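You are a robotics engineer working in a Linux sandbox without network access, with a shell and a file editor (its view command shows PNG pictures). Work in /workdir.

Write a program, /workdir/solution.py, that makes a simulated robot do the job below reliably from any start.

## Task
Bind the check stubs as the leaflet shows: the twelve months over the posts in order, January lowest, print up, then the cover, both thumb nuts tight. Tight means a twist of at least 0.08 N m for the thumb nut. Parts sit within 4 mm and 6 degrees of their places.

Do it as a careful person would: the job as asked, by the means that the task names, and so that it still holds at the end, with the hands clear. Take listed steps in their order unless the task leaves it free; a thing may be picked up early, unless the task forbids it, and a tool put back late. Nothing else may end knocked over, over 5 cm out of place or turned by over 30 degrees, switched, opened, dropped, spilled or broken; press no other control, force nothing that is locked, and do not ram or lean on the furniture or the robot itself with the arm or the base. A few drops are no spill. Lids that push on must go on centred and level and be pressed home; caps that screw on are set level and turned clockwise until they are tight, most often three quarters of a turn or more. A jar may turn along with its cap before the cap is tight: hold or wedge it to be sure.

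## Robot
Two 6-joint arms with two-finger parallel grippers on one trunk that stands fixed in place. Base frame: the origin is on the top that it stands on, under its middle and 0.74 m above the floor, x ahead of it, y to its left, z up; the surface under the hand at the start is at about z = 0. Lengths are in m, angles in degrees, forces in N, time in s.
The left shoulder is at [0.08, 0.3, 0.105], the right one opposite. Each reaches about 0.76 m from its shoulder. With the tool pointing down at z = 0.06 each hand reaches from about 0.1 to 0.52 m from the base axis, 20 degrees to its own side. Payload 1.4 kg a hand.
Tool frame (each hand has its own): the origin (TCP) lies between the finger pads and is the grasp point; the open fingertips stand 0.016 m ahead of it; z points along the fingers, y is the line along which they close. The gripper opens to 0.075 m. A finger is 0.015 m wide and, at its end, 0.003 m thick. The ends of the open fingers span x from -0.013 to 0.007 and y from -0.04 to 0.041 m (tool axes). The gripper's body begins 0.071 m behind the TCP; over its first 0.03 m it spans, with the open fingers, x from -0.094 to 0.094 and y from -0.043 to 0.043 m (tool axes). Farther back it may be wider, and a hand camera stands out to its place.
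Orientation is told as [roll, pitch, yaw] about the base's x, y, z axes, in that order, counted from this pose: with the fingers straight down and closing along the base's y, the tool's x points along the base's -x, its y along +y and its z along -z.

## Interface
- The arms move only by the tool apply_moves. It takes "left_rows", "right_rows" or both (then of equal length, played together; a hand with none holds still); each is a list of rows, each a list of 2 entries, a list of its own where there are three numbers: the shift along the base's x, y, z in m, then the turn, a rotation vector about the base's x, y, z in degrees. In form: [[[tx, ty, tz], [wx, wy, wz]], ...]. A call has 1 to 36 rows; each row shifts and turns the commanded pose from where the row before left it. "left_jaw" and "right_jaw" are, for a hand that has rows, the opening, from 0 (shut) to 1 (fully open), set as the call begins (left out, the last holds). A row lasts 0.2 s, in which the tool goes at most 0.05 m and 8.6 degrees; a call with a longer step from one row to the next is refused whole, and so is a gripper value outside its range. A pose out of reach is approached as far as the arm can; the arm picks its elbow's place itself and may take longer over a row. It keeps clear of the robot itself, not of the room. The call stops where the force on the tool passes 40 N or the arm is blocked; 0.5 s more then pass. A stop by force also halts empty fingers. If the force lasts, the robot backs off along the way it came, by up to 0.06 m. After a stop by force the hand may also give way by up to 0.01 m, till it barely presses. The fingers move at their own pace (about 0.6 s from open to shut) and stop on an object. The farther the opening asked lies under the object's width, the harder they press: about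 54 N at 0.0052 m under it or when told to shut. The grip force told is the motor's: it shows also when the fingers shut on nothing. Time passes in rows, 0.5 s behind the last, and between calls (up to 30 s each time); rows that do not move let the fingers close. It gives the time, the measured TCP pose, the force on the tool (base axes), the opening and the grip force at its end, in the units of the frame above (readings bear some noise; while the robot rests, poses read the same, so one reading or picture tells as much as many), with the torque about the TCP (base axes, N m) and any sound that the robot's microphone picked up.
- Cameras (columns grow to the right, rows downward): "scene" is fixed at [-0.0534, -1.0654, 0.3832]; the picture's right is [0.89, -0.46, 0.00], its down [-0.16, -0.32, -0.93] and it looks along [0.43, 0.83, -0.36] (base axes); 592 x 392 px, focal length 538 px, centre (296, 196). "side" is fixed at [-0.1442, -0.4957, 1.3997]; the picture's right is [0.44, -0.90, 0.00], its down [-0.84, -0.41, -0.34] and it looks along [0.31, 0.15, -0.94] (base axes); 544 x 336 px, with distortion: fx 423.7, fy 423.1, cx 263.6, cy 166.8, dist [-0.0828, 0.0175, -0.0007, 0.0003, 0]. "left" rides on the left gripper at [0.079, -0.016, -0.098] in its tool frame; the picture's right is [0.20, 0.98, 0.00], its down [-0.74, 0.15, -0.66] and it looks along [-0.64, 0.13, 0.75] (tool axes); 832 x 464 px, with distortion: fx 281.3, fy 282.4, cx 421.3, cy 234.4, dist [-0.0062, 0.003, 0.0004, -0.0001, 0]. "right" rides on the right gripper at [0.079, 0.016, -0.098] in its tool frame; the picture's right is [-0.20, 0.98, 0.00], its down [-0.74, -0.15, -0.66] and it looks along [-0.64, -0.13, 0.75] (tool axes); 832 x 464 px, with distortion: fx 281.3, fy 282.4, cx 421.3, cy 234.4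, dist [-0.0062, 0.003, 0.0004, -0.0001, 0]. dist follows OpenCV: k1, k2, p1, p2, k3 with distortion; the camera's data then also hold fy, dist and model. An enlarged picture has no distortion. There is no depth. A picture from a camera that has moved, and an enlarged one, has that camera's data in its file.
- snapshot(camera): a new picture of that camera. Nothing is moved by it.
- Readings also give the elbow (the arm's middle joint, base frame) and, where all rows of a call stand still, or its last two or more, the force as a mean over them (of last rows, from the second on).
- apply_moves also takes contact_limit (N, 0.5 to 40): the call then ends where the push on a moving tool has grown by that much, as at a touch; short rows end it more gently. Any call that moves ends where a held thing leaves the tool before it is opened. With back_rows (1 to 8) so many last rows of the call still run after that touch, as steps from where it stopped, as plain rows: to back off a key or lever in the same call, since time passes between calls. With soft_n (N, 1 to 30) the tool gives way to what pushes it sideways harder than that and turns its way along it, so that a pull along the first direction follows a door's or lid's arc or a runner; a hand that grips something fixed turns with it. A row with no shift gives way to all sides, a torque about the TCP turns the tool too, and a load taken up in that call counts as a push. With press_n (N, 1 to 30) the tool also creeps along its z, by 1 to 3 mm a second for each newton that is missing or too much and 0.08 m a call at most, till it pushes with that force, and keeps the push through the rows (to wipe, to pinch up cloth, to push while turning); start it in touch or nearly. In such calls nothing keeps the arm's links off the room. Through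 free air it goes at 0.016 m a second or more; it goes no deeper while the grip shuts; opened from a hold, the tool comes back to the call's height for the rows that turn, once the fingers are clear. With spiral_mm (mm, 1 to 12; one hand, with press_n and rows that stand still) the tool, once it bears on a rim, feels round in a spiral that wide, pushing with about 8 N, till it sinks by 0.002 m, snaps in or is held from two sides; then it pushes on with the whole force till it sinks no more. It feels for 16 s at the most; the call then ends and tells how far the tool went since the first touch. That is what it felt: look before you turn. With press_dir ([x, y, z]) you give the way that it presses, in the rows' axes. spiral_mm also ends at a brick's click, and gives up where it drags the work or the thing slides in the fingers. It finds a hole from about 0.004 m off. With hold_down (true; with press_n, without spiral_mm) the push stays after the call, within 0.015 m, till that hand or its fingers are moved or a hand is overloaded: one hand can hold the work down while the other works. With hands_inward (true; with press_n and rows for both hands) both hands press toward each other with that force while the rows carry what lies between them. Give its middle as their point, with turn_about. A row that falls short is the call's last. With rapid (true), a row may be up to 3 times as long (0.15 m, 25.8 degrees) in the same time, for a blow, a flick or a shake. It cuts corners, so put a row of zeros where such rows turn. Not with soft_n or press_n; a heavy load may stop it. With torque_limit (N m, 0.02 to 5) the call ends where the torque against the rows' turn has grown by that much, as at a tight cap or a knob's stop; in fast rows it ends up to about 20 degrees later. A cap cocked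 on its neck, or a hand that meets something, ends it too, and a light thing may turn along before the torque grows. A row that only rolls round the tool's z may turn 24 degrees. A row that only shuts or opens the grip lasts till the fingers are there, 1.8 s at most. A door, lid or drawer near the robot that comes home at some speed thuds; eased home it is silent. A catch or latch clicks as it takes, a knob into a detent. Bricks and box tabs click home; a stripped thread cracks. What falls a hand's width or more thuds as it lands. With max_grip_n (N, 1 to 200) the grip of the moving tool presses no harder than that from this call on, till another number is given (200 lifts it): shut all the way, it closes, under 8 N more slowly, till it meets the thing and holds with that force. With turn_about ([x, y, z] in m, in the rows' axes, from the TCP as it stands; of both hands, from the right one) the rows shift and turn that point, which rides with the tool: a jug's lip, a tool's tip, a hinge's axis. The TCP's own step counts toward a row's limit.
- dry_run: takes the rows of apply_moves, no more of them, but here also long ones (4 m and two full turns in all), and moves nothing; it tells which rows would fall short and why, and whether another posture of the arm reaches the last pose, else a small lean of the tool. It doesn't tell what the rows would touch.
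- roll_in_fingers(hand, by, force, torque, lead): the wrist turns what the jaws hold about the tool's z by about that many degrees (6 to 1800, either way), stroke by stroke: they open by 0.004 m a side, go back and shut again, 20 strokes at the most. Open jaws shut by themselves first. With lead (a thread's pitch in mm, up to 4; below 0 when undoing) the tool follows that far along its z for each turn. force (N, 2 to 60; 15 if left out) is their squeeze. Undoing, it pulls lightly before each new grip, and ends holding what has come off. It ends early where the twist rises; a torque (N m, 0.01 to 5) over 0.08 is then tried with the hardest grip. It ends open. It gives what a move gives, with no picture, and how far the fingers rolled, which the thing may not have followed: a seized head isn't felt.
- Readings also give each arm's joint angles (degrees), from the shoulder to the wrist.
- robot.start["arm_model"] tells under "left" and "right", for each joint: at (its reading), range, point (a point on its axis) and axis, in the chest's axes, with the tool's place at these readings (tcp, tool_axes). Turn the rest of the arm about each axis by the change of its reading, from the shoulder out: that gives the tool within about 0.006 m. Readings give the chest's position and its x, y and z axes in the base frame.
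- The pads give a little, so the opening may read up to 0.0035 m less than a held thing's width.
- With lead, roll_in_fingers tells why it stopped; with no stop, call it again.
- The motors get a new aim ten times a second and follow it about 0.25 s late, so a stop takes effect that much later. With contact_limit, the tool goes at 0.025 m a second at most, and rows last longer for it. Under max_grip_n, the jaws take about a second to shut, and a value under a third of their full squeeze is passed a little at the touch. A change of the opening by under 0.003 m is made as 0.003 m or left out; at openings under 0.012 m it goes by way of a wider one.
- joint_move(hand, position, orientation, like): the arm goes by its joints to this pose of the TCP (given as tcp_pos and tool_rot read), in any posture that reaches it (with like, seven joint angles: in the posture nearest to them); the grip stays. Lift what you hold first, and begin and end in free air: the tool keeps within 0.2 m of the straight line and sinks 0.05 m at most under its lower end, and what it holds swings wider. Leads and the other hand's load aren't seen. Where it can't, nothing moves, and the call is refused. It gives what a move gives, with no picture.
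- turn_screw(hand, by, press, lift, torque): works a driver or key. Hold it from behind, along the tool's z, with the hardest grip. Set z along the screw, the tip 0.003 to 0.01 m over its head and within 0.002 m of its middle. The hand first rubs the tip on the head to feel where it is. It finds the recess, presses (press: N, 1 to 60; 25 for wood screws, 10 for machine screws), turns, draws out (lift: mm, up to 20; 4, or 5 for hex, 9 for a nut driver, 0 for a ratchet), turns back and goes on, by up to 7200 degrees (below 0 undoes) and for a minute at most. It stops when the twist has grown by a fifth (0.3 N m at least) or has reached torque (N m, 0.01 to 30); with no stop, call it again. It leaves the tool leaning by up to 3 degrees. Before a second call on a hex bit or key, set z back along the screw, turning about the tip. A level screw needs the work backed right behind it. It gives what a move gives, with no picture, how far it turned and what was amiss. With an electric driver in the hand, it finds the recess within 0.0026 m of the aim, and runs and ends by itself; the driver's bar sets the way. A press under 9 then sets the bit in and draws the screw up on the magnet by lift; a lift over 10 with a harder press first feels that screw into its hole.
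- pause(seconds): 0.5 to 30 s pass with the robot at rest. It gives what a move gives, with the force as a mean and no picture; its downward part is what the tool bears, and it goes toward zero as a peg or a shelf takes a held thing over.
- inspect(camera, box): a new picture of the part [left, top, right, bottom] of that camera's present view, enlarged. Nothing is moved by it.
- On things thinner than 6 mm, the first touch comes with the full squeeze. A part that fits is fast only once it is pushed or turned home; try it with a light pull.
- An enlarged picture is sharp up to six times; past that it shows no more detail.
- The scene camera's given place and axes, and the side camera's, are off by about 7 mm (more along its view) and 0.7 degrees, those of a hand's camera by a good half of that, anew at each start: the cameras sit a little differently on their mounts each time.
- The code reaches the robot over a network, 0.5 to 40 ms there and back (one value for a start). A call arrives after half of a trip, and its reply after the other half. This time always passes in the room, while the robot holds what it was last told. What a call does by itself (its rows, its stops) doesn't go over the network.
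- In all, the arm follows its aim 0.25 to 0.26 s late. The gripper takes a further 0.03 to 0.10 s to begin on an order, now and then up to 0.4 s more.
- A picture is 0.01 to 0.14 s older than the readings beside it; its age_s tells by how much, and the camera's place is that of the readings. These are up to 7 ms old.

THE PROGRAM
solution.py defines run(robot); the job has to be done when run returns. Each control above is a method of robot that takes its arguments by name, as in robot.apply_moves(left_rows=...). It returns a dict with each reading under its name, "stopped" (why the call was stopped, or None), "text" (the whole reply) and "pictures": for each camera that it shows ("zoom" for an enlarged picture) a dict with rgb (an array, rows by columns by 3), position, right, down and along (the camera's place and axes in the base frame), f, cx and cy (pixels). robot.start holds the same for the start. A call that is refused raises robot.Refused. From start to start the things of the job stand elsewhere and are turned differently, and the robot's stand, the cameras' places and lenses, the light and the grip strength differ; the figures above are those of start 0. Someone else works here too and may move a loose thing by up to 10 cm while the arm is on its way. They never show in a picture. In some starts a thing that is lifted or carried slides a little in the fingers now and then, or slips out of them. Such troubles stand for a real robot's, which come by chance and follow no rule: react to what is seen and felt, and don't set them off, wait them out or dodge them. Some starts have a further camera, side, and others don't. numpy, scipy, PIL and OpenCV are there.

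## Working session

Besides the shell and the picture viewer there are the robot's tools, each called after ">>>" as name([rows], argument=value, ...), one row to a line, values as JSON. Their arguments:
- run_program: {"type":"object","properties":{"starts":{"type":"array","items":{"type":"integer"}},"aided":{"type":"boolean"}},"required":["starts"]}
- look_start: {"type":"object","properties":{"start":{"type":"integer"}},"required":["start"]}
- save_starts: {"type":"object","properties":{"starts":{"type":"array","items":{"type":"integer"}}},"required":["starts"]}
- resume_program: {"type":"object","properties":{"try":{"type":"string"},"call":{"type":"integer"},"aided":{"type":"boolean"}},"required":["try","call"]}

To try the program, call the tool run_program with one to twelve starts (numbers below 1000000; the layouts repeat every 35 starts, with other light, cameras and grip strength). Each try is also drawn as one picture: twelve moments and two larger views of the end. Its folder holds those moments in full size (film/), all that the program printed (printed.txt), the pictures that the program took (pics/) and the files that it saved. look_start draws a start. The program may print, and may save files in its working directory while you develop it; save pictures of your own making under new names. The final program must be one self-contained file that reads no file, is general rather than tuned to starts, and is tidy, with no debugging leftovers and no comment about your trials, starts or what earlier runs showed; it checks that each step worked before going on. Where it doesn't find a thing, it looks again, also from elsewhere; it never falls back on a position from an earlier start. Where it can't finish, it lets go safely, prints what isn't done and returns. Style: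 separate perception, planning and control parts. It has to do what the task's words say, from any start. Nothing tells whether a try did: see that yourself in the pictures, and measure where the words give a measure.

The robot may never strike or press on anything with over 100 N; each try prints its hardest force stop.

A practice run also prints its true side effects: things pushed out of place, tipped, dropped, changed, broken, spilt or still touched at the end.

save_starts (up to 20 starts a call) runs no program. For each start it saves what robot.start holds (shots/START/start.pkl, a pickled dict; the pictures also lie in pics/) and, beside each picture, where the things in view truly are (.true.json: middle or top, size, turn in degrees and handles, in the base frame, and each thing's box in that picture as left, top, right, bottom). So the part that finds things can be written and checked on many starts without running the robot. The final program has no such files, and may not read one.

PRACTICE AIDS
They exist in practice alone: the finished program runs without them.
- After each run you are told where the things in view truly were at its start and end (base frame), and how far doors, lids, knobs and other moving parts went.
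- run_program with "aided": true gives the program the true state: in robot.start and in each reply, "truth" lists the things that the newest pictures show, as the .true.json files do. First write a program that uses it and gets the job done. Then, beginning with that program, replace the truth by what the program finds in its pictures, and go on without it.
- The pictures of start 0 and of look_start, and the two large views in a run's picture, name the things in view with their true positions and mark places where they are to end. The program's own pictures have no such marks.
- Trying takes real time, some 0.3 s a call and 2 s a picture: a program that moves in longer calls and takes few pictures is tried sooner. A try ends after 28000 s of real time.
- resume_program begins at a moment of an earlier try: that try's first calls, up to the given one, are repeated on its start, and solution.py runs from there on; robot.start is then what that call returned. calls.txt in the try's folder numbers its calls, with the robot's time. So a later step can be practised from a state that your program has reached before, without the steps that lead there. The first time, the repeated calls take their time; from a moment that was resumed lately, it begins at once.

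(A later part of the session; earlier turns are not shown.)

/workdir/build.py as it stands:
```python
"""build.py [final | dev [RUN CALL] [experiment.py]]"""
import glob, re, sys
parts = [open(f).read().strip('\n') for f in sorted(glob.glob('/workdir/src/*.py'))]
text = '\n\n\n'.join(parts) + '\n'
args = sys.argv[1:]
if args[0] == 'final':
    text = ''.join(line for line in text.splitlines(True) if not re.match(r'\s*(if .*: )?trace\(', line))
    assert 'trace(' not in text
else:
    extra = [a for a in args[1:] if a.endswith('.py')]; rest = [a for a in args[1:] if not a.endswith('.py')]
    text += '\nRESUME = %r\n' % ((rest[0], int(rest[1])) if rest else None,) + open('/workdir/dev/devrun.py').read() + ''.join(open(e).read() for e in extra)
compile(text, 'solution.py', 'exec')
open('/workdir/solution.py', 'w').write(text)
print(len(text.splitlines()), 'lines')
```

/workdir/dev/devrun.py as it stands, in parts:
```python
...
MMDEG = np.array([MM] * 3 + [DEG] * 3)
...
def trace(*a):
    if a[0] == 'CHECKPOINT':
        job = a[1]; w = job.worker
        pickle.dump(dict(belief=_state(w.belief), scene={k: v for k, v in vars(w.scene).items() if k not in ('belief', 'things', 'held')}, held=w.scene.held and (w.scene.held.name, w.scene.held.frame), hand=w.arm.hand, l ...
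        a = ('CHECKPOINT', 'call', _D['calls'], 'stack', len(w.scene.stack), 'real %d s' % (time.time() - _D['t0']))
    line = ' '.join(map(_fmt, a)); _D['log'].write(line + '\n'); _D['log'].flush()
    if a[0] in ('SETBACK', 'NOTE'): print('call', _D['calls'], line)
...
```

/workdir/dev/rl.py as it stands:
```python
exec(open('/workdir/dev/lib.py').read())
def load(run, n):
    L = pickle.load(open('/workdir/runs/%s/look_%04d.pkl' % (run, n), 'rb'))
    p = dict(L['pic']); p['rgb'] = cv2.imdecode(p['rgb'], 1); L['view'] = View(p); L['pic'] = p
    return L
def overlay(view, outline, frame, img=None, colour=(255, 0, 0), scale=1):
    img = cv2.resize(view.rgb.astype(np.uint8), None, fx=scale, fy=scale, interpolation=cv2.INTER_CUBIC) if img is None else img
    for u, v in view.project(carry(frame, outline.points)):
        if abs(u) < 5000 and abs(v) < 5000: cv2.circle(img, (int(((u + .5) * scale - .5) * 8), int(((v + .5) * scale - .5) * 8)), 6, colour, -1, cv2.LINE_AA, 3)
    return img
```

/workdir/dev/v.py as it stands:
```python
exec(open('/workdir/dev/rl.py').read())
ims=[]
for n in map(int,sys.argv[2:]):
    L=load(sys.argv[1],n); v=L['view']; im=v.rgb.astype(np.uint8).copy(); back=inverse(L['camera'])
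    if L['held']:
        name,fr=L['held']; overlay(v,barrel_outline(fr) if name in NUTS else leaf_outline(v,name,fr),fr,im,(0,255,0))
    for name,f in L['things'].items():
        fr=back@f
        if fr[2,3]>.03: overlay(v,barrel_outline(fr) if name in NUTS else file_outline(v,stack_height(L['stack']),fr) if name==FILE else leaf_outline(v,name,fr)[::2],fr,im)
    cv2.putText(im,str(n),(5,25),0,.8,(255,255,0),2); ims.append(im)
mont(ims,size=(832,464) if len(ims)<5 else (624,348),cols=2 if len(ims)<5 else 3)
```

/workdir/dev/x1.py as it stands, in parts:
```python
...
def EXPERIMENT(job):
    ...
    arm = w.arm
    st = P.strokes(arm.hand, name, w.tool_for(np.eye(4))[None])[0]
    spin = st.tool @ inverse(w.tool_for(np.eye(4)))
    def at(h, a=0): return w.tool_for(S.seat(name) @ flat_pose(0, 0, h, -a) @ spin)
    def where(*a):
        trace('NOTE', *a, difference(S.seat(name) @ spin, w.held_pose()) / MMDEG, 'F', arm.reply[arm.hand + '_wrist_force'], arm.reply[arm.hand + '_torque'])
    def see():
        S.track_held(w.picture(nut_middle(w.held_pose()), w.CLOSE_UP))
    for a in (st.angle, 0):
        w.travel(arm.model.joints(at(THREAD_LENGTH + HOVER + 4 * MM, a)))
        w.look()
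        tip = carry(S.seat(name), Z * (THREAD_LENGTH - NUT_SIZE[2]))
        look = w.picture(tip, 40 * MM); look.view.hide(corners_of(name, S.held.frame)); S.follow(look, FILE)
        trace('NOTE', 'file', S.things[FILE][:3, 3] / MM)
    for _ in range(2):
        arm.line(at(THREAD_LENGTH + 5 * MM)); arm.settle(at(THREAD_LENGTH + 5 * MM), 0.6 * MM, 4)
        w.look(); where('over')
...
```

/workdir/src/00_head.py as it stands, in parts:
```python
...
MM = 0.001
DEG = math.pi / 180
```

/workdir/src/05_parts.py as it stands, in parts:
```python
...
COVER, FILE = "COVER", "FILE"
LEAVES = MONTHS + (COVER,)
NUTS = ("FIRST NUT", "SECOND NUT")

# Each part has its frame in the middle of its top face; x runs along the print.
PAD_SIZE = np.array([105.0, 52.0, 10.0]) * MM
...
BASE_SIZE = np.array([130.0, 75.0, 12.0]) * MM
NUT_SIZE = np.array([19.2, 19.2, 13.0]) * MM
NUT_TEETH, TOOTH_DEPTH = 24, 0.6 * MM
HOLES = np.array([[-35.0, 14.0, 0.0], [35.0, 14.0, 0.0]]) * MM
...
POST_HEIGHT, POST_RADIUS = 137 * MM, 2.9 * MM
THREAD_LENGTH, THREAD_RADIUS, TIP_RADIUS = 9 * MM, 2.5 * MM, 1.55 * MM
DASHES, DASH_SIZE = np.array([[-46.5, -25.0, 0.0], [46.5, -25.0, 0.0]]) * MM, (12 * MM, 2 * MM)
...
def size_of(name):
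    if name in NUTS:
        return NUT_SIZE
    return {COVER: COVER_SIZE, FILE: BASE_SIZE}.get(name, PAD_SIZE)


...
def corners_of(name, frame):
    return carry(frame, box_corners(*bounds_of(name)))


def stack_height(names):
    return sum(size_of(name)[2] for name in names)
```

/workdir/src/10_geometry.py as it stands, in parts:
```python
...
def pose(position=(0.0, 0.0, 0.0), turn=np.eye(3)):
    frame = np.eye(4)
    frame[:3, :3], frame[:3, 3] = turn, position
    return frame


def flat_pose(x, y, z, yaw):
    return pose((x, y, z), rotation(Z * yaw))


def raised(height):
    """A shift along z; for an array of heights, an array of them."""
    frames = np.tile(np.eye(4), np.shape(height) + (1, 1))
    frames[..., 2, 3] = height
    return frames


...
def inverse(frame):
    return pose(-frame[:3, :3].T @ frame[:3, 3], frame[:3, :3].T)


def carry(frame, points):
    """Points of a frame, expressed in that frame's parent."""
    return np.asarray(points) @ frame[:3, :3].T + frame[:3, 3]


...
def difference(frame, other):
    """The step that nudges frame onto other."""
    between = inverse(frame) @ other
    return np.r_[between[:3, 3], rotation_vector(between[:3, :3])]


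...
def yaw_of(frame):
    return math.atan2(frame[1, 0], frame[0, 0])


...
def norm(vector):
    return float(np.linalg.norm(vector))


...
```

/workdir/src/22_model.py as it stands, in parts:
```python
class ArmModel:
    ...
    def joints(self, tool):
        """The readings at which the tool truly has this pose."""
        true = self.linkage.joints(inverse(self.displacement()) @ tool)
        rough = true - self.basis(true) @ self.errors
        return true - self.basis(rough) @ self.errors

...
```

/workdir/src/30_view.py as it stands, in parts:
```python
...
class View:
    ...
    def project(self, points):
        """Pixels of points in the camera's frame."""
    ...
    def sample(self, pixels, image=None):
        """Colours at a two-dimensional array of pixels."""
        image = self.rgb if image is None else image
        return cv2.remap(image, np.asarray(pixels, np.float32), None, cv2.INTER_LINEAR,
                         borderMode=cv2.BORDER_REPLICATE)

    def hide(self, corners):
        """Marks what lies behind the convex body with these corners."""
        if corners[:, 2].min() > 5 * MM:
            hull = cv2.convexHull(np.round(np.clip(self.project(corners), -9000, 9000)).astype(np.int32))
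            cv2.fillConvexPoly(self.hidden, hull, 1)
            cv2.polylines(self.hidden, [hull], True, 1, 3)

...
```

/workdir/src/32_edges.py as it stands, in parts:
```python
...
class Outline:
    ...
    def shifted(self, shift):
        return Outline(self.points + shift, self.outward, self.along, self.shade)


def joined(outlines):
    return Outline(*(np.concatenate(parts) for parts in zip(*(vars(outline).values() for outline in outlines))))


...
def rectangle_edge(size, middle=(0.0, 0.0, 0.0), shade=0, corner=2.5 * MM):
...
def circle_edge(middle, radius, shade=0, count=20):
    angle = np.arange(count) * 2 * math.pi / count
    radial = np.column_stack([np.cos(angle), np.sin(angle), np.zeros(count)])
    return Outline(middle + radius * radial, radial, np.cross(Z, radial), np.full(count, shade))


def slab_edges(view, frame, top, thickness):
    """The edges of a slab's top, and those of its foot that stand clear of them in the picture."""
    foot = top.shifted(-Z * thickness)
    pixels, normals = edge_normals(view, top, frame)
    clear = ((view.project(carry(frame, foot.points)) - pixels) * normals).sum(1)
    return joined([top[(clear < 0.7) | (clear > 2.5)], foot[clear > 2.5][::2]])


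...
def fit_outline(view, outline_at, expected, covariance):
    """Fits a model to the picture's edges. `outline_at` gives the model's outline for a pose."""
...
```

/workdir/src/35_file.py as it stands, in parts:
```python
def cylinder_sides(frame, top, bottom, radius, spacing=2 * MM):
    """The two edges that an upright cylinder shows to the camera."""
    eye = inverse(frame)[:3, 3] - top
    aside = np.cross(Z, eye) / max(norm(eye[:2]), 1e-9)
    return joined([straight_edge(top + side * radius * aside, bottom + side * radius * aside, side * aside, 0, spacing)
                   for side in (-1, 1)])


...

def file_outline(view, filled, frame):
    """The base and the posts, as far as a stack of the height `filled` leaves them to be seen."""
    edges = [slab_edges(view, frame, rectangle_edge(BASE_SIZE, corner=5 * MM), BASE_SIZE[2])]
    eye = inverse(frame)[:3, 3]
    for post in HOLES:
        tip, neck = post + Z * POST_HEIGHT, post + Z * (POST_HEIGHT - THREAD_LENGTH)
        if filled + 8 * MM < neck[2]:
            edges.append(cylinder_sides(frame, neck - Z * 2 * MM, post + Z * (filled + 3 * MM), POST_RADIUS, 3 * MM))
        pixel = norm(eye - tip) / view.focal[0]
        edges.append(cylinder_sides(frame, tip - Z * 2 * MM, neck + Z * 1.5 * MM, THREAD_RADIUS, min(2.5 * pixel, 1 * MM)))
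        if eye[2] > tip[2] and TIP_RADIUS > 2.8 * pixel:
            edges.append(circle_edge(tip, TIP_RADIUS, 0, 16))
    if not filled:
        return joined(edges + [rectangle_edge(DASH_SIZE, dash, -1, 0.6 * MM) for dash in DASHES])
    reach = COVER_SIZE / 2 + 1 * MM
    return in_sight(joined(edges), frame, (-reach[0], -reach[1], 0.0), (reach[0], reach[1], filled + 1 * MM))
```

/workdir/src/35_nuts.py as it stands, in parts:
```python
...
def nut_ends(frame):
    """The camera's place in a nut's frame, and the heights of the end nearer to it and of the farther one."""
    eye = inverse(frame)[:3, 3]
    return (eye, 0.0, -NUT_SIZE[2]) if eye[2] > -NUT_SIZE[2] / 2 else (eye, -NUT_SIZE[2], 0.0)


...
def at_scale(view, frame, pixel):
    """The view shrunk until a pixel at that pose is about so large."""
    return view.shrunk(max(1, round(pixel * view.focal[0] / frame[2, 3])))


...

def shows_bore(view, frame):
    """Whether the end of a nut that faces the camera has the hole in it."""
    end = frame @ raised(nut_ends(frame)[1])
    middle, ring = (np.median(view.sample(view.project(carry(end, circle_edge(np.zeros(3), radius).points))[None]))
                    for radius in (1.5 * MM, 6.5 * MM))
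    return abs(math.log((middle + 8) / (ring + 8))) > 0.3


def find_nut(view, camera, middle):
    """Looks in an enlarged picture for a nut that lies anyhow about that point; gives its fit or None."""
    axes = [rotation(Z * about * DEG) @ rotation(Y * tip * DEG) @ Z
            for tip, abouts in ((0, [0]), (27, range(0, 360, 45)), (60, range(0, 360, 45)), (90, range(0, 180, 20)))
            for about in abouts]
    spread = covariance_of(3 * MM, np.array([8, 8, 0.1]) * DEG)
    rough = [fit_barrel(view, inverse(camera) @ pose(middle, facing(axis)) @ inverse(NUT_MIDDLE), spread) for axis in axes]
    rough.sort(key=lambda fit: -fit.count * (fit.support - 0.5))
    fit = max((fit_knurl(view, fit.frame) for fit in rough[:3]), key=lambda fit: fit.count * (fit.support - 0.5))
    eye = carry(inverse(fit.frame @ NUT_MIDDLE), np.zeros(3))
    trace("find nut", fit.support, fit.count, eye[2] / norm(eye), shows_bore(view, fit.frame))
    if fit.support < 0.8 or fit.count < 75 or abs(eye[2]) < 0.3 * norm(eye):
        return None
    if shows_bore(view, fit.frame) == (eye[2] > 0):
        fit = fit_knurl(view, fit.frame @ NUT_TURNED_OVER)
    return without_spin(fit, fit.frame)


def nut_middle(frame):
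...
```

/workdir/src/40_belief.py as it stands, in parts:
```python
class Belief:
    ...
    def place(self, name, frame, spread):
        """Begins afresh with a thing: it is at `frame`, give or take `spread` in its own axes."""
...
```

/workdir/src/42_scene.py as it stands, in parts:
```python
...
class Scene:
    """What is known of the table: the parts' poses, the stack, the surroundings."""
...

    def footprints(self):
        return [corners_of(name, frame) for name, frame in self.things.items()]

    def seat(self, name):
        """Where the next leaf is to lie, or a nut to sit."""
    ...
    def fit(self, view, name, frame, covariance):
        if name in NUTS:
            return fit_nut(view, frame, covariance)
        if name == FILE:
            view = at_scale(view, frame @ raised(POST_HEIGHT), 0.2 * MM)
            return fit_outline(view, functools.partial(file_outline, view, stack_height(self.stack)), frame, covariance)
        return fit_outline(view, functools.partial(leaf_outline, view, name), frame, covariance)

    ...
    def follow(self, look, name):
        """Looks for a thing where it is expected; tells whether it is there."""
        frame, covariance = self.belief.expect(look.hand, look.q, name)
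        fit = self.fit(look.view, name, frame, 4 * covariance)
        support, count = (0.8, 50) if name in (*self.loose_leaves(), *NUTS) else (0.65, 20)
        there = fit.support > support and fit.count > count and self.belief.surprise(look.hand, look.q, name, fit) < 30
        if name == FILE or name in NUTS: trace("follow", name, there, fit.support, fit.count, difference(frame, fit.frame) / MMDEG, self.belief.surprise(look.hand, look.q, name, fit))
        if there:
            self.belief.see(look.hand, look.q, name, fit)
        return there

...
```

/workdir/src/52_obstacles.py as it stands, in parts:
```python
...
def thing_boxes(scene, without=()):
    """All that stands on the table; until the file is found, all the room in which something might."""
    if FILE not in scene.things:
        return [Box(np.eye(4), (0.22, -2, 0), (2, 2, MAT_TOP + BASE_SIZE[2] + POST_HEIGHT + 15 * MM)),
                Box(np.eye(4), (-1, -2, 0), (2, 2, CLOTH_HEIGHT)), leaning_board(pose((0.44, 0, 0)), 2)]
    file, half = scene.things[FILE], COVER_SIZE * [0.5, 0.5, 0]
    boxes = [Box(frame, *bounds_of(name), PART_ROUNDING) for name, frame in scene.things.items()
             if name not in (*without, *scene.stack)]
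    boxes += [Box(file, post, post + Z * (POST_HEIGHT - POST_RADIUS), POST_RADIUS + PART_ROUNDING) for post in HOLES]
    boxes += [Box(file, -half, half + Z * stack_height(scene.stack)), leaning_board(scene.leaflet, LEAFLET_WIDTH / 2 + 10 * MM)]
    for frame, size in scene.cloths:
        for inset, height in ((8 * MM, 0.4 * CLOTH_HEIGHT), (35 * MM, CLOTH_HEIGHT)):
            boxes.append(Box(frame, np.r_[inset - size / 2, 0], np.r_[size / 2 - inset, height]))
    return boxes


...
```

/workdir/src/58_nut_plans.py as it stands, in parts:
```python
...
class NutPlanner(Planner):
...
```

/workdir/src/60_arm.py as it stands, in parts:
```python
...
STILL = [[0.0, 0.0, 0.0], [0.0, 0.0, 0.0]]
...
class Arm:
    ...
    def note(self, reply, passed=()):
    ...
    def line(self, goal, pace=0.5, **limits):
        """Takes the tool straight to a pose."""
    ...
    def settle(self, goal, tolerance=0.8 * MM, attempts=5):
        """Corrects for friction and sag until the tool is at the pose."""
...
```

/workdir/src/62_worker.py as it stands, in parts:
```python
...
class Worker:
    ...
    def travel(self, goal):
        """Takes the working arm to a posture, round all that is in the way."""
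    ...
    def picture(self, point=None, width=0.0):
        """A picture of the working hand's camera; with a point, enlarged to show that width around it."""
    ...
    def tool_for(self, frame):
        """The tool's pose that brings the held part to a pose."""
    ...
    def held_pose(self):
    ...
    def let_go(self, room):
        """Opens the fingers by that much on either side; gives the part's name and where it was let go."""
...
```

View /workdir/dev/m.png

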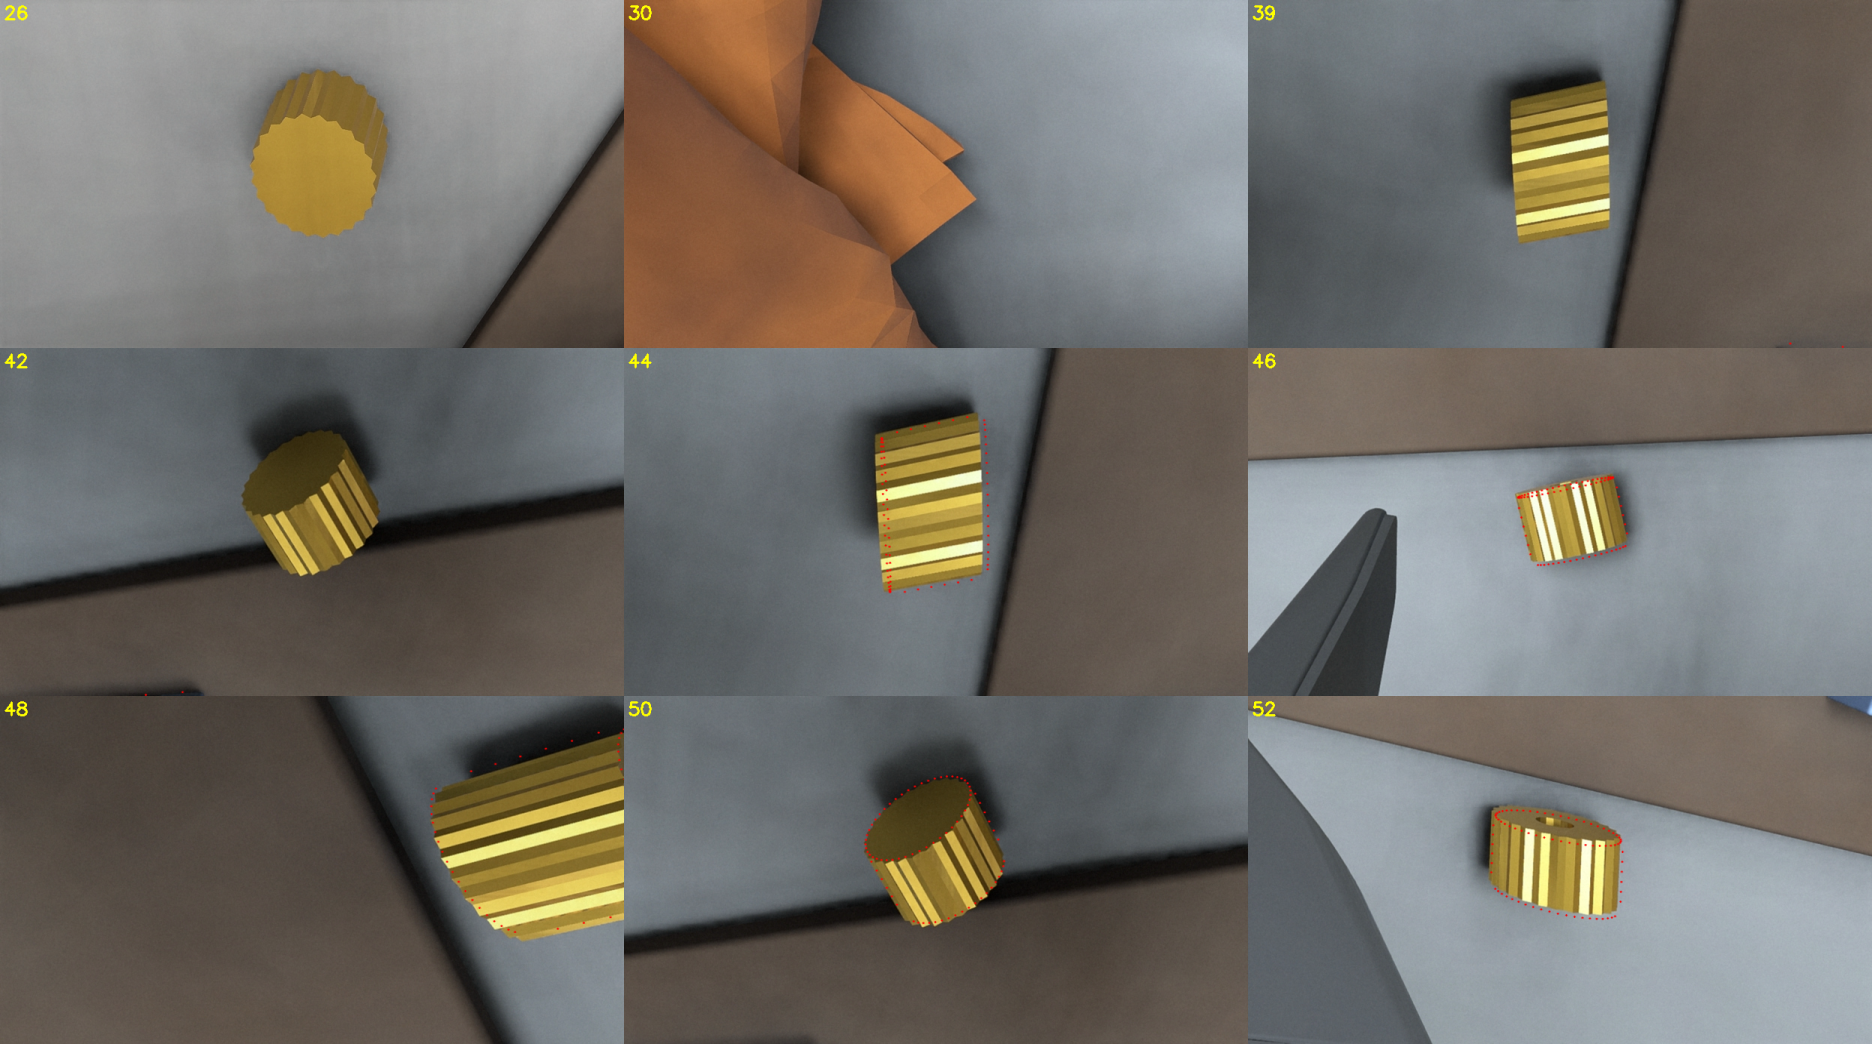

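```bash
cd /workdir; python3 - <<'EOF'
def sub(f,a,b,cnt=1):
    s=open(f).read(); assert a in s,(f,a); open(f,'w').write(s.replace(a,b) if cnt==0 else s.replace(a,b,cnt))
sub('src/05_parts.py','''NUTS = ("FIRST NUT", "SECOND NUT")
''','''NUTS = ("FIRST NUT", "SECOND NUT")
TIPS = {"FIRST NUT": "FIRST TIP", "SECOND NUT": "SECOND TIP"}
''')
sub('src/05_parts.py','NUT_TEETH, TOOTH_DEPTH = 24, 0.6 * MM','NUT_TEETH, TOOTH_DEPTH, BORE_RADIUS = 24, 0.6 * MM, 2.9 * MM')
sub('src/05_parts.py','9 * MM, 2.5 * MM, 1.55 * MM','10.2 * MM, 2.5 * MM, 1.55 * MM')
f='src/35_file.py'
s=open(f).read()
a=s.index('def file_outline'); b=s.index('    if not filled:')
s=s[:a]+'''def tip_outline(view, frame):
    """The thread at the end of a post and, where it is large enough in the picture, its flat tip."""
    eye = inverse(frame)[:3, 3]
    pixel = norm(eye) / view.focal[0]
    sides = cylinder_sides(frame, -Z * 2 * MM, -Z * 7.5 * MM, THREAD_RADIUS, min(2.5 * pixel, 1 * MM))
    return joined([sides, circle_edge(np.zeros(3), TIP_RADIUS)]) if eye[2] > 0 and TIP_RADIUS > 2.8 * pixel else sides


def file_outline(view, filled, frame):
    """The base and the posts, as far as a stack of the height `filled` leaves them to be seen."""
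    edges = [slab_edges(view, frame, rectangle_edge(BASE_SIZE, corner=5 * MM), BASE_SIZE[2])]
    for post in HOLES:
        tip, neck = post + Z * POST_HEIGHT, post + Z * (POST_HEIGHT - THREAD_LENGTH - 1 * MM)
        edges.append(tip_outline(view, frame @ pose(tip)).shifted(tip))
        if filled + 6 * MM < neck[2]:
            edges.append(cylinder_sides(frame, neck, post + Z * (filled + 3 * MM), POST_RADIUS, 3 * MM))
'''+s[b:]
open(f,'w').write(s)
f='src/42_scene.py'
sub(f,'''            view = at_scale(view, frame @ raised(POST_HEIGHT), 0.2 * MM)
''','')
sub(f,'''        if name == FILE:
            return fit_outline''','''        if name in TIPS.values():
            view = at_scale(view, frame, 0.18 * MM)
            return fit_outline(view, functools.partial(tip_outline, view), frame, covariance)
        if name == FILE:
            return fit_outline''')
sub(f,'''        if name in NUTS:
            return self.things[FILE] @ pose(HOLES[NUTS.index(name)] + Z * stack_height(LEAVES + (name,)))
''','''        if name in NUTS:
            tip = self.things.get(TIPS[name], self.things[FILE] @ pose(HOLES[NUTS.index(name)] + Z * POST_HEIGHT))
            return tip @ raised(NUT_SIZE[2] - THREAD_LENGTH)
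''')
sub(f,'''    def footprints(self):
        return [corners_of(name, frame) for name, frame in self.things.items()]
''','''    def bodies(self):
        """The file and the parts that are not in the stack, with their poses."""
        return {name: frame for name, frame in self.things.items() if name not in (*self.stack, *TIPS.values())}

    def footprints(self):
        return [corners_of(name, frame) for name, frame in self.bodies().items()]
''')
sub(f,"if name == FILE or name in NUTS: trace(","if name not in LEAVES: trace(")
sub('src/52_obstacles.py','''for name, frame in scene.things.items()
             if name not in (*without, *scene.stack)]''','''for name, frame in scene.bodies().items() if name not in without]''')
f='src/35_nuts.py'
s=open(f).read()
a=s.index('def shows_bore'); b=s.index('def find_nut')
s=s[:a]+'''def shows_bore(view, frame):
    """Whether the end of a nut that faces the camera has the hole in it."""
    end = frame @ raised(nut_ends(frame)[1])
    rings = np.array([circle_edge(np.zeros(3), share * BORE_RADIUS, 0, 32).points for share in (0.75, 1.25)])
    inside, outside = np.log(view.sample(view.project(carry(end, rings))).mean(2) + 8)
    return np.abs(inside - outside).mean() > 0.12


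'''+s[b:]
open(f,'w').write(s)
s=open('dev/x1.py').read()
s=s[:s.index("    for a in (st.angle, 0):")]+'''    w.belief.place(TIPS[name], S.seat(name) @ raised(THREAD_LENGTH - NUT_SIZE[2]), np.r_[1.5 * MM, 1.5 * MM, 1.5 * MM, np.full(3, 0.05 * DEG)])
    for a in (st.angle, 0):
        w.travel(arm.model.joints(at(THREAD_LENGTH + 14 * MM, a)))
        w.look()
        look = w.picture(S.things[TIPS[name]][:3, 3], 40 * MM); look.view.hide(corners_of(name, S.held.frame)); S.follow(look, TIPS[name])
        trace('NOTE', 'tip', (inverse(S.things[COVER]) @ S.things[TIPS[name]])[:3, 3] / MM)
    for _ in range(2):
        arm.line(at(THREAD_LENGTH + 3 * MM)); arm.settle(at(THREAD_LENGTH + 3 * MM), 0.6 * MM, 4)
        w.look(); where('over')
    for h in (7, 3):
        ok = arm.line(at(h * MM), contact_limit=6)
        w.look(); where('down', h, ok)
        if not ok: break
    trace('CHECKPOINT', job)
    for k in range(3):
        h = difference(S.seat(name) @ spin, w.held_pose())[2]
        ok = arm.follow(arm.model.joints(np.array([at(h, a) for a in np.linspace(k, k + 1, 5) * st.angle / 3])), 0.7)
        w.look(); where('turned', ok)
    trace('CHECKPOINT', job)
    if norm(difference(S.seat(name), w.held_pose())[:2]) > 2.5 * MM or h > 9.5 * MM: return
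    grip = w.held_pose()
    w.let_go(5 * MM); w.belief.place(name, grip, Scene.SET_DOWN)
    w.look(); S.follow(w.picture(nut_middle(grip), w.CLOSE_UP), name)
    trace('NOTE', 'free', difference(S.seat(name), S.things[name]) / MMDEG)
    trace('CHECKPOINT', job)
'''
open('dev/x1.py','w').write(s)
EOF
python3 build.py dev 011_start3 468 dev/x1.py
```

```text
2405 lines
```

>>> resume_program(try="011_start3", call=468, aided=true)

```text
start 3: the program ran to its end; ended at 726 s after 83 calls; force stops 0; side effects: sf nut0 is still touched; picture: runs/015_start3/film.png
truly, at the start (base frame, m): stub file middle [0.269, -0.097, 0.081], turned -89.0 degrees; january stub pad middle [0.306, -0.379, 0.011], turned -87.0 degrees; february stub pad middle [0.176, -0.246, 0.011], turned -119.0 degrees; march stub pad middle [0.398, -0.241, 0.011], turned -89.0 degrees; april stub pad middle [0.295, 0.051, 0.011], turned -85.0 degrees; may stub pad middle [0.147, 0.195, 0.011], turned 104.0 degrees; june stub pad middle [0.436, 0.054, 0.011], turned 92.0 degrees; july stub pad middle [0.185, -0.386, 0.011], turned 51.0 degrees; august stub pad middle [0.401, -0.377, 0.011], turned -89.0 degrees; september stub pad middle [0.303, -0.243, 0.011], turned -85.0 degrees; october stub pad middle [0.19, 0.06, 0.011], turned 1.0 degrees; november stub pad middle [0.387, 0.189, 0.011], turned -87.0 degrees; december stub pad middle [0.292, 0.187, 0.011], turned -92.0 degrees; stub file cover middle [0.394, -0.094, 0.01], turned -91.0 degrees; thumb nut middle [0.197, -0.128, 0.013], turned -76.0 degrees; thumb nut middle [0.145, -0.019, 0.01], turned -29.0 degrees
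truly, at the end (base frame, m): stub file middle [0.269, -0.097, 0.081], turned -89.0 degrees; january stub pad middle [0.269, -0.097, 0.023], turned -89.0 degrees; february stub pad middle [0.268, -0.096, 0.033], turned -89.0 degrees; march stub pad middle [0.269, -0.097, 0.043], turned -88.0 degrees; april stub pad middle [0.269, -0.097, 0.053], turned -88.0 degrees; may stub pad middle [0.269, -0.097, 0.063], turned -88.0 degrees; june stub pad middle [0.268, -0.097, 0.072], turned -88.0 degrees; july stub pad middle [0.269, -0.098, 0.082], turned -88.0 degrees; august stub pad middle [0.268, -0.098, 0.092], turned -88.0 degrees; september stub pad middle [0.269, -0.097, 0.102], turned -88.0 degrees; october stub pad middle [0.268, -0.097, 0.112], turned -88.0 degrees; november stub pad middle [0.27, -0.098, 0.122], turned -89.0 degrees; december stub pad middle [0.268, -0.096, 0.132], turned -88.0 degrees; stub file cover middle [0.269, -0.096, 0.141], turned -89.0 degrees; thumb nut middle [0.282, -0.061, 0.161], turned -178.0 degrees; thumb nut middle [0.145, -0.019, 0.01], turned -29.0 degrees
call 525 NOTE tip [-34.64  13.92  10.48]
call 529 NOTE tip [-34.33  13.88  10.25]
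call 532 NOTE over [ 0.08 -0.22 12.89 -0.02  0.31  0.11] F [0.9, -1.8, 0.4] [0.01, 0.08, 0.01]
call 539 NOTE over [ 0.99 -0.17 13.52 -0.13 -0.17 -0.07] F [-2.3, 4.0, -2.8] [-0.01, 0.02, 0.05]
call 542 NOTE down 7 False [ 0.71 -0.05 10.87 -0.17  0.09 -0.04] F [0.0, 0.5, -0.4] [0.01, 0.0, 0.02]
call 545 NOTE turned True [  0.34  -1.6   10.37   0.04  -0.09 -29.99] F [1.0, -3.7, 3.5] [0.05, -0.01, 0.07]
call 548 NOTE turned True [ -0.1    0.97   9.59  -0.22  -0.07 -59.95] F [-0.8, -1.0, -0.3] [0.0, -0.01, 0.01]
call 551 NOTE turned True [ -0.48   0.64   9.6    0.86   1.29 -89.8 ] F [-1.4, 0.5, -1.8] [-0.01, -0.01, 0.03]
calls 551 real 149 s stack 13
```

```bash
cd /workdir; sed -n '/^#529/,$p' runs/015_start3/trace.txt | grep -v -E "snapshot|inspect|^saw|follow FILE" | cut -c1-330; python3 dev/v.py 015_start3 539 542 545 548 551 550
```

```text
follow FIRST TIP True 0.75 33 [-0.19 -0.12  0.29 -0.01 -0.06  0.04] 0.237
NOTE tip [-34.33  13.88  10.25]
#530 l apply 3  d [-3.4 -0.1 -7.3] t 713 [286.4 -52.1 174.8] F [0.9, -1.8, 0.4] T [0.01, 0.08, 0.01] w 17.8 16.2  
held 0.978 89 [-0.04 -0.02  0.01 -0.01 -0.02  0.  ]
NOTE over [ 0.08 -0.22 12.89 -0.02  0.31  0.11] F [0.9, -1.8, 0.4] [0.01, 0.08, 0.01]
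#533 l apply 1  d [-0.   0.2  0.2] t 713 [285.4 -51.8 175.1] F [-1.2, 4.5, -2.6] T [-0.02, 0.04, -0.06] w 17.8 16.1  
#534 l apply 1  d [ 1.  -0.1 -0.1] t 714 [286.8 -51.6 176.5] F [-1.0, 2.8, -1.6] T [-0.03, 0.0, 0.05] w 17.8 16.8  
#535 l apply 1  d [ 0.8  0.5 -1.5] t 715 [285.9 -52.3 175.4] F [-1.1, 4.2, -2.3] T [0.02, -0.01, -0.01] w 17.8 16.4  
#536 l apply 1  d [ 0.8  0.6 -0.4] t 716 [287.6 -50.5 175.3] F [-2.1, 4.7, -3.6] T [0.01, -0.04, 0.04] w 17.8 16.3  
#537 l apply 1  d [ 0.  -0.7 -0.4] t 717 [288.9 -51.2 175.1] F [-2.3, 4.0, -2.8] T [-0.01, 0.02, 0.05] w 17.8 16.5  
held 0.967 88 [ 0.1   0.01 -0.03 -0.04  0.01 -0.  ]
NOTE over [ 0.99 -0.17 13.52 -0.13 -0.17 -0.07] F [-2.3, 4.0, -2.8] [-0.01, 0.02, 0.05]
#540 l apply 2 {'contact_limit': 6} d [-1.   0.3 -6.4] t 718 [287.5 -51.8 172.4] F [0.0, 0.5, -0.4] T [0.01, 0.0, 0.02] w 17.8 15.8 STOP stopped in row 2 (left hand): the force on the tool changed by as much as was asked; the commanded pose now lies on the row's line, as far along as the tool got 
held 0.978 88 [-0.09 -0.01  0.08  0.05  0.25  0.  ]
NOTE down 7 False [ 0.71 -0.05 10.87 -0.17  0.09 -0.04] F [0.0, 0.5, -0.4] [0.01, 0.0, 0.02]
CHECKPOINT call 542 stack 13 real 108 s
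#543 l apply 8  d [ 1.3  0.4 -1.2] t 721 [289.7 -52.3 170.9] F [1.0, -3.7, 3.5] T [0.05, -0.01, 0.07] w 17.8 16.6  
held 0.989 89 [ 0.2   0.06 -0.03 -0.2   0.06 -0.  ]
NOTE turned True [  0.34  -1.6   10.37   0.04  -0.09 -29.99] F [1.0, -3.7, 3.5] [0.05, -0.01, 0.07]
#546 l apply 8  d [1.9 1.  0.2] t 723 [291.  -50.4 170.2] F [-0.8, -1.0, -0.3] T [0.0, -0.01, 0.01] w 17.8 16.1  
held 0.978 87 [-0.01  0.02  0.02 -0.   -0.27  0.  ]
NOTE turned True [ -0.1    0.97   9.59  -0.22  -0.07 -59.95] F [-0.8, -1.0, -0.3] [0.0, -0.01, 0.01]
#549 l apply 8  d [ 1.2 -2.4  1.9] t 725 [291.8 -51.6 172.3] F [-1.4, 0.5, -1.8] T [-0.01, -0.01, 0.03] w 17.8 16.5  
held 0.857 78 [ 1.08  0.08 -0.55 -0.17  1.06 -0.  ]
NOTE turned True [ -0.48   0.64   9.6    0.86   1.29 -89.8 ] F [-1.4, 0.5, -1.8] [-0.01, -0.01, 0.03]
CHECKPOINT call 551 stack 13 real 149 s
```

View /workdir/dev/m.png

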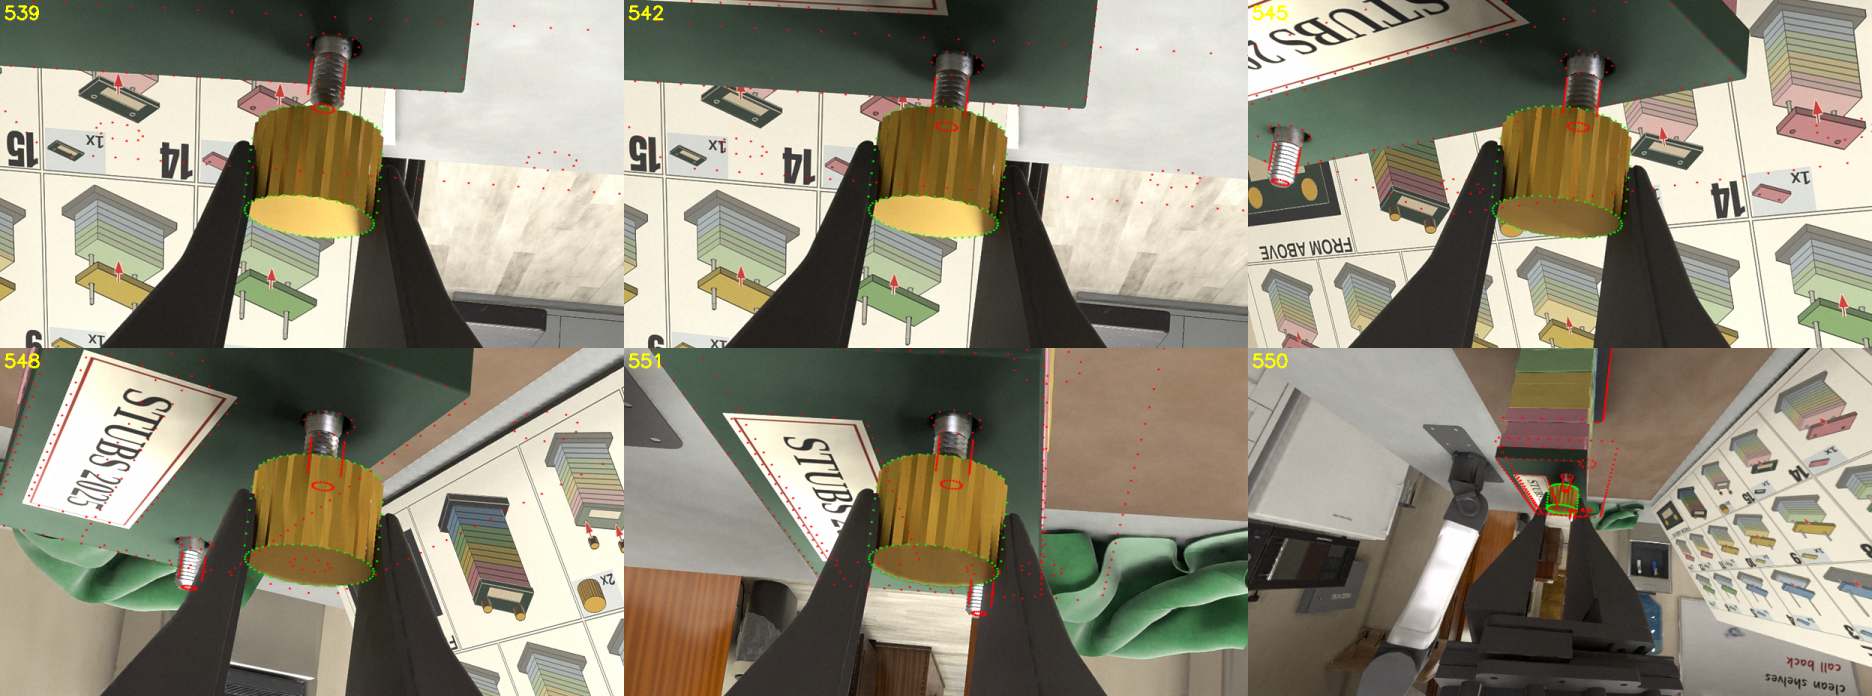

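```bash
cd /workdir; sed -i "s/if fr\[2,3\]>.03: overlay(v,barrel/if fr[2,3]>.03: overlay(v,tip_outline(v,fr) if 'TIP' in name else barrel/" dev/v.py
cat > dev/x3.py <<'EOF'

def EXPERIMENT(job):
    w, S = job.worker, job.scene
    P = NutPlanner(S); name = NUTS[0]; arm = w.arm; H = arm.hand
    rel = inverse(S.seat(name)) @ w.held_pose(); spin = flat_pose(0, 0, 0, yaw_of(rel))
    def at(h, a=0): return w.tool_for(S.seat(name) @ flat_pose(0, 0, h, -a) @ spin)
    def where(*a):
        d = difference(S.seat(name) @ spin, w.held_pose())
        trace('NOTE', *a, d / MMDEG, 'F', arm.reply[H + '_wrist_force'], arm.reply[H + '_torque']); return d
    def raw(rows, **k):
        r = w.robot.apply_moves(**{H + '_rows': rows}, **k); arm.note(r)
        trace('NOTE', [l for l in r['text'].split('\n') if not l.startswith(('left_', 'right_', 'clock', 'chest'))], r['stopped'])
    w.look(); where('start')
    arm.line(at(4 * MM)); w.look(); where('pushed')
    raw([STILL] * 10, press_n=5, press_dir=[0, 0, -1]); w.look(); d = where('pressed')
    if d[2] > 8.5 * MM:
        raw([STILL] * 10, press_n=5, press_dir=[0, 0, -1], spiral_mm=3); w.look(); d = where('spiral')
    for k in range(3):
        h = d[2]
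        path = arm.model.joints(np.array([at(h, a) for a in np.linspace(k, k + 1, 5) * 30 * DEG]))
        ok = arm.follow(path, 0.7)
        w.look(); d = where('turned', ok)
    trace('CHECKPOINT', job)
    if norm(d[:2]) > 2.5 * MM or h > 9.5 * MM: return
    grip = w.held_pose()
    w.let_go(5 * MM); w.belief.place(name, grip, Scene.SET_DOWN)
    w.look(); S.follow(w.picture(nut_middle(grip), w.CLOSE_UP), name)
    trace('NOTE', 'free', difference(S.seat(name), S.things[name]) / MMDEG)
    trace('CHECKPOINT', job)
EOF
python3 build.py dev 015_start3 542 dev/x3.py
```

```text
2379 lines
```

>>> resume_program(try="015_start3", call=542, aided=true)

```text
start 3: the program ran to its end; ended at 748 s after 23 calls; force stops 0; side effects: sf cover is still touched; picture: runs/016_start3/film.png
truly, at the start (base frame, m): stub file middle [0.269, -0.097, 0.081], turned -89.0 degrees; january stub pad middle [0.306, -0.379, 0.011], turned -87.0 degrees; february stub pad middle [0.176, -0.246, 0.011], turned -119.0 degrees; march stub pad middle [0.398, -0.241, 0.011], turned -89.0 degrees; april stub pad middle [0.295, 0.051, 0.011], turned -85.0 degrees; may stub pad middle [0.147, 0.195, 0.011], turned 104.0 degrees; june stub pad middle [0.436, 0.054, 0.011], turned 92.0 degrees; july stub pad middle [0.185, -0.386, 0.011], turned 51.0 degrees; august stub pad middle [0.401, -0.377, 0.011], turned -89.0 degrees; september stub pad middle [0.303, -0.243, 0.011], turned -85.0 degrees; october stub pad middle [0.19, 0.06, 0.011], turned 1.0 degrees; november stub pad middle [0.387, 0.189, 0.011], turned -87.0 degrees; december stub pad middle [0.292, 0.187, 0.011], turned -92.0 degrees; stub file cover middle [0.394, -0.094, 0.01], turned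 -91.0 degrees; thumb nut middle [0.197, -0.128, 0.013], turned -76.0 degrees; thumb nut middle [0.145, -0.019, 0.01], turned -29.0 degrees
truly, at the end (base frame, m): stub file middle [0.269, -0.097, 0.081], turned -89.0 degrees; january stub pad middle [0.269, -0.098, 0.023], turned -89.0 degrees; february stub pad middle [0.268, -0.097, 0.033], turned -89.0 degrees; march stub pad middle [0.269, -0.098, 0.043], turned -88.0 degrees; april stub pad middle [0.269, -0.098, 0.053], turned -88.0 degrees; may stub pad middle [0.269, -0.098, 0.063], turned -88.0 degrees; june stub pad middle [0.269, -0.098, 0.072], turned -88.0 degrees; july stub pad middle [0.269, -0.098, 0.082], turned -88.0 degrees; august stub pad middle [0.269, -0.098, 0.092], turned -88.0 degrees; september stub pad middle [0.269, -0.097, 0.102], turned -88.0 degrees; october stub pad middle [0.268, -0.097, 0.112], turned -88.0 degrees; november stub pad middle [0.27, -0.098, 0.122], turned -88.0 degrees; december stub pad middle [0.269, -0.098, 0.132], turned -88.0 degrees; stub file cover middle [0.269, -0.098, 0.141], turned -89.0 degrees; thumb nut middle [0.282, -0.062, 0.158], turned -180.0 degrees; thumb nut middle [0.145, -0.019, 0.01], turned -29.0 degrees
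call 544 NOTE start [ 0.82 -0.09 10.95 -0.15  0.11  0.  ] F [0.0, 0.5, -1.0] [0.02, 0.0, 0.01]
call 547 NOTE pushed [ 1.12 -0.   10.19 -0.73 -0.02 -0.01] F [-0.4, -2.0, 3.0] [0.02, 0.04, -0.01]
call 548 NOTE ["left joints allow a turn about the tool's z of: [160.0, -70.0]"] None
call 550 NOTE pressed [ 1.17  0.04 10.23 -1.36 -0.73 -0.01] F [0.1, -0.3, 5.9] [0.01, 0.08, -0.02]
call 551 NOTE ["left joints allow a turn about the tool's z of: [170.0, -70.0]", 'the left tool went since the first touch: [-0.0024, 0.0004, -0.0055]'] None
call 553 NOTE spiral [-1.53  0.79  7.    0.03  0.55  2.39] F [0.1, -0.4, 7.0] [0.05, -0.21, 0.07]
call 556 NOTE turned True [ -1.63   1.17   7.03   0.13   0.55 -29.37] F [-1.7, 4.2, 4.3] [-0.12, -0.12, 0.12]
call 559 NOTE turned True [ -1.     0.52   6.8    0.58   0.07 -60.05] F [1.3, 3.1, 6.9] [-0.02, 0.13, 0.08]
call 562 NOTE turned True [ -1.26   0.78   6.79   0.35   0.35 -90.33] F [0.0, 3.9, 7.1] [0.0, 0.13, 0.01]
call 565 NOTE free [ -0.62   0.14   7.19   0.09   0.15 -15.38]
calls 565 real 305 s stack 13
```

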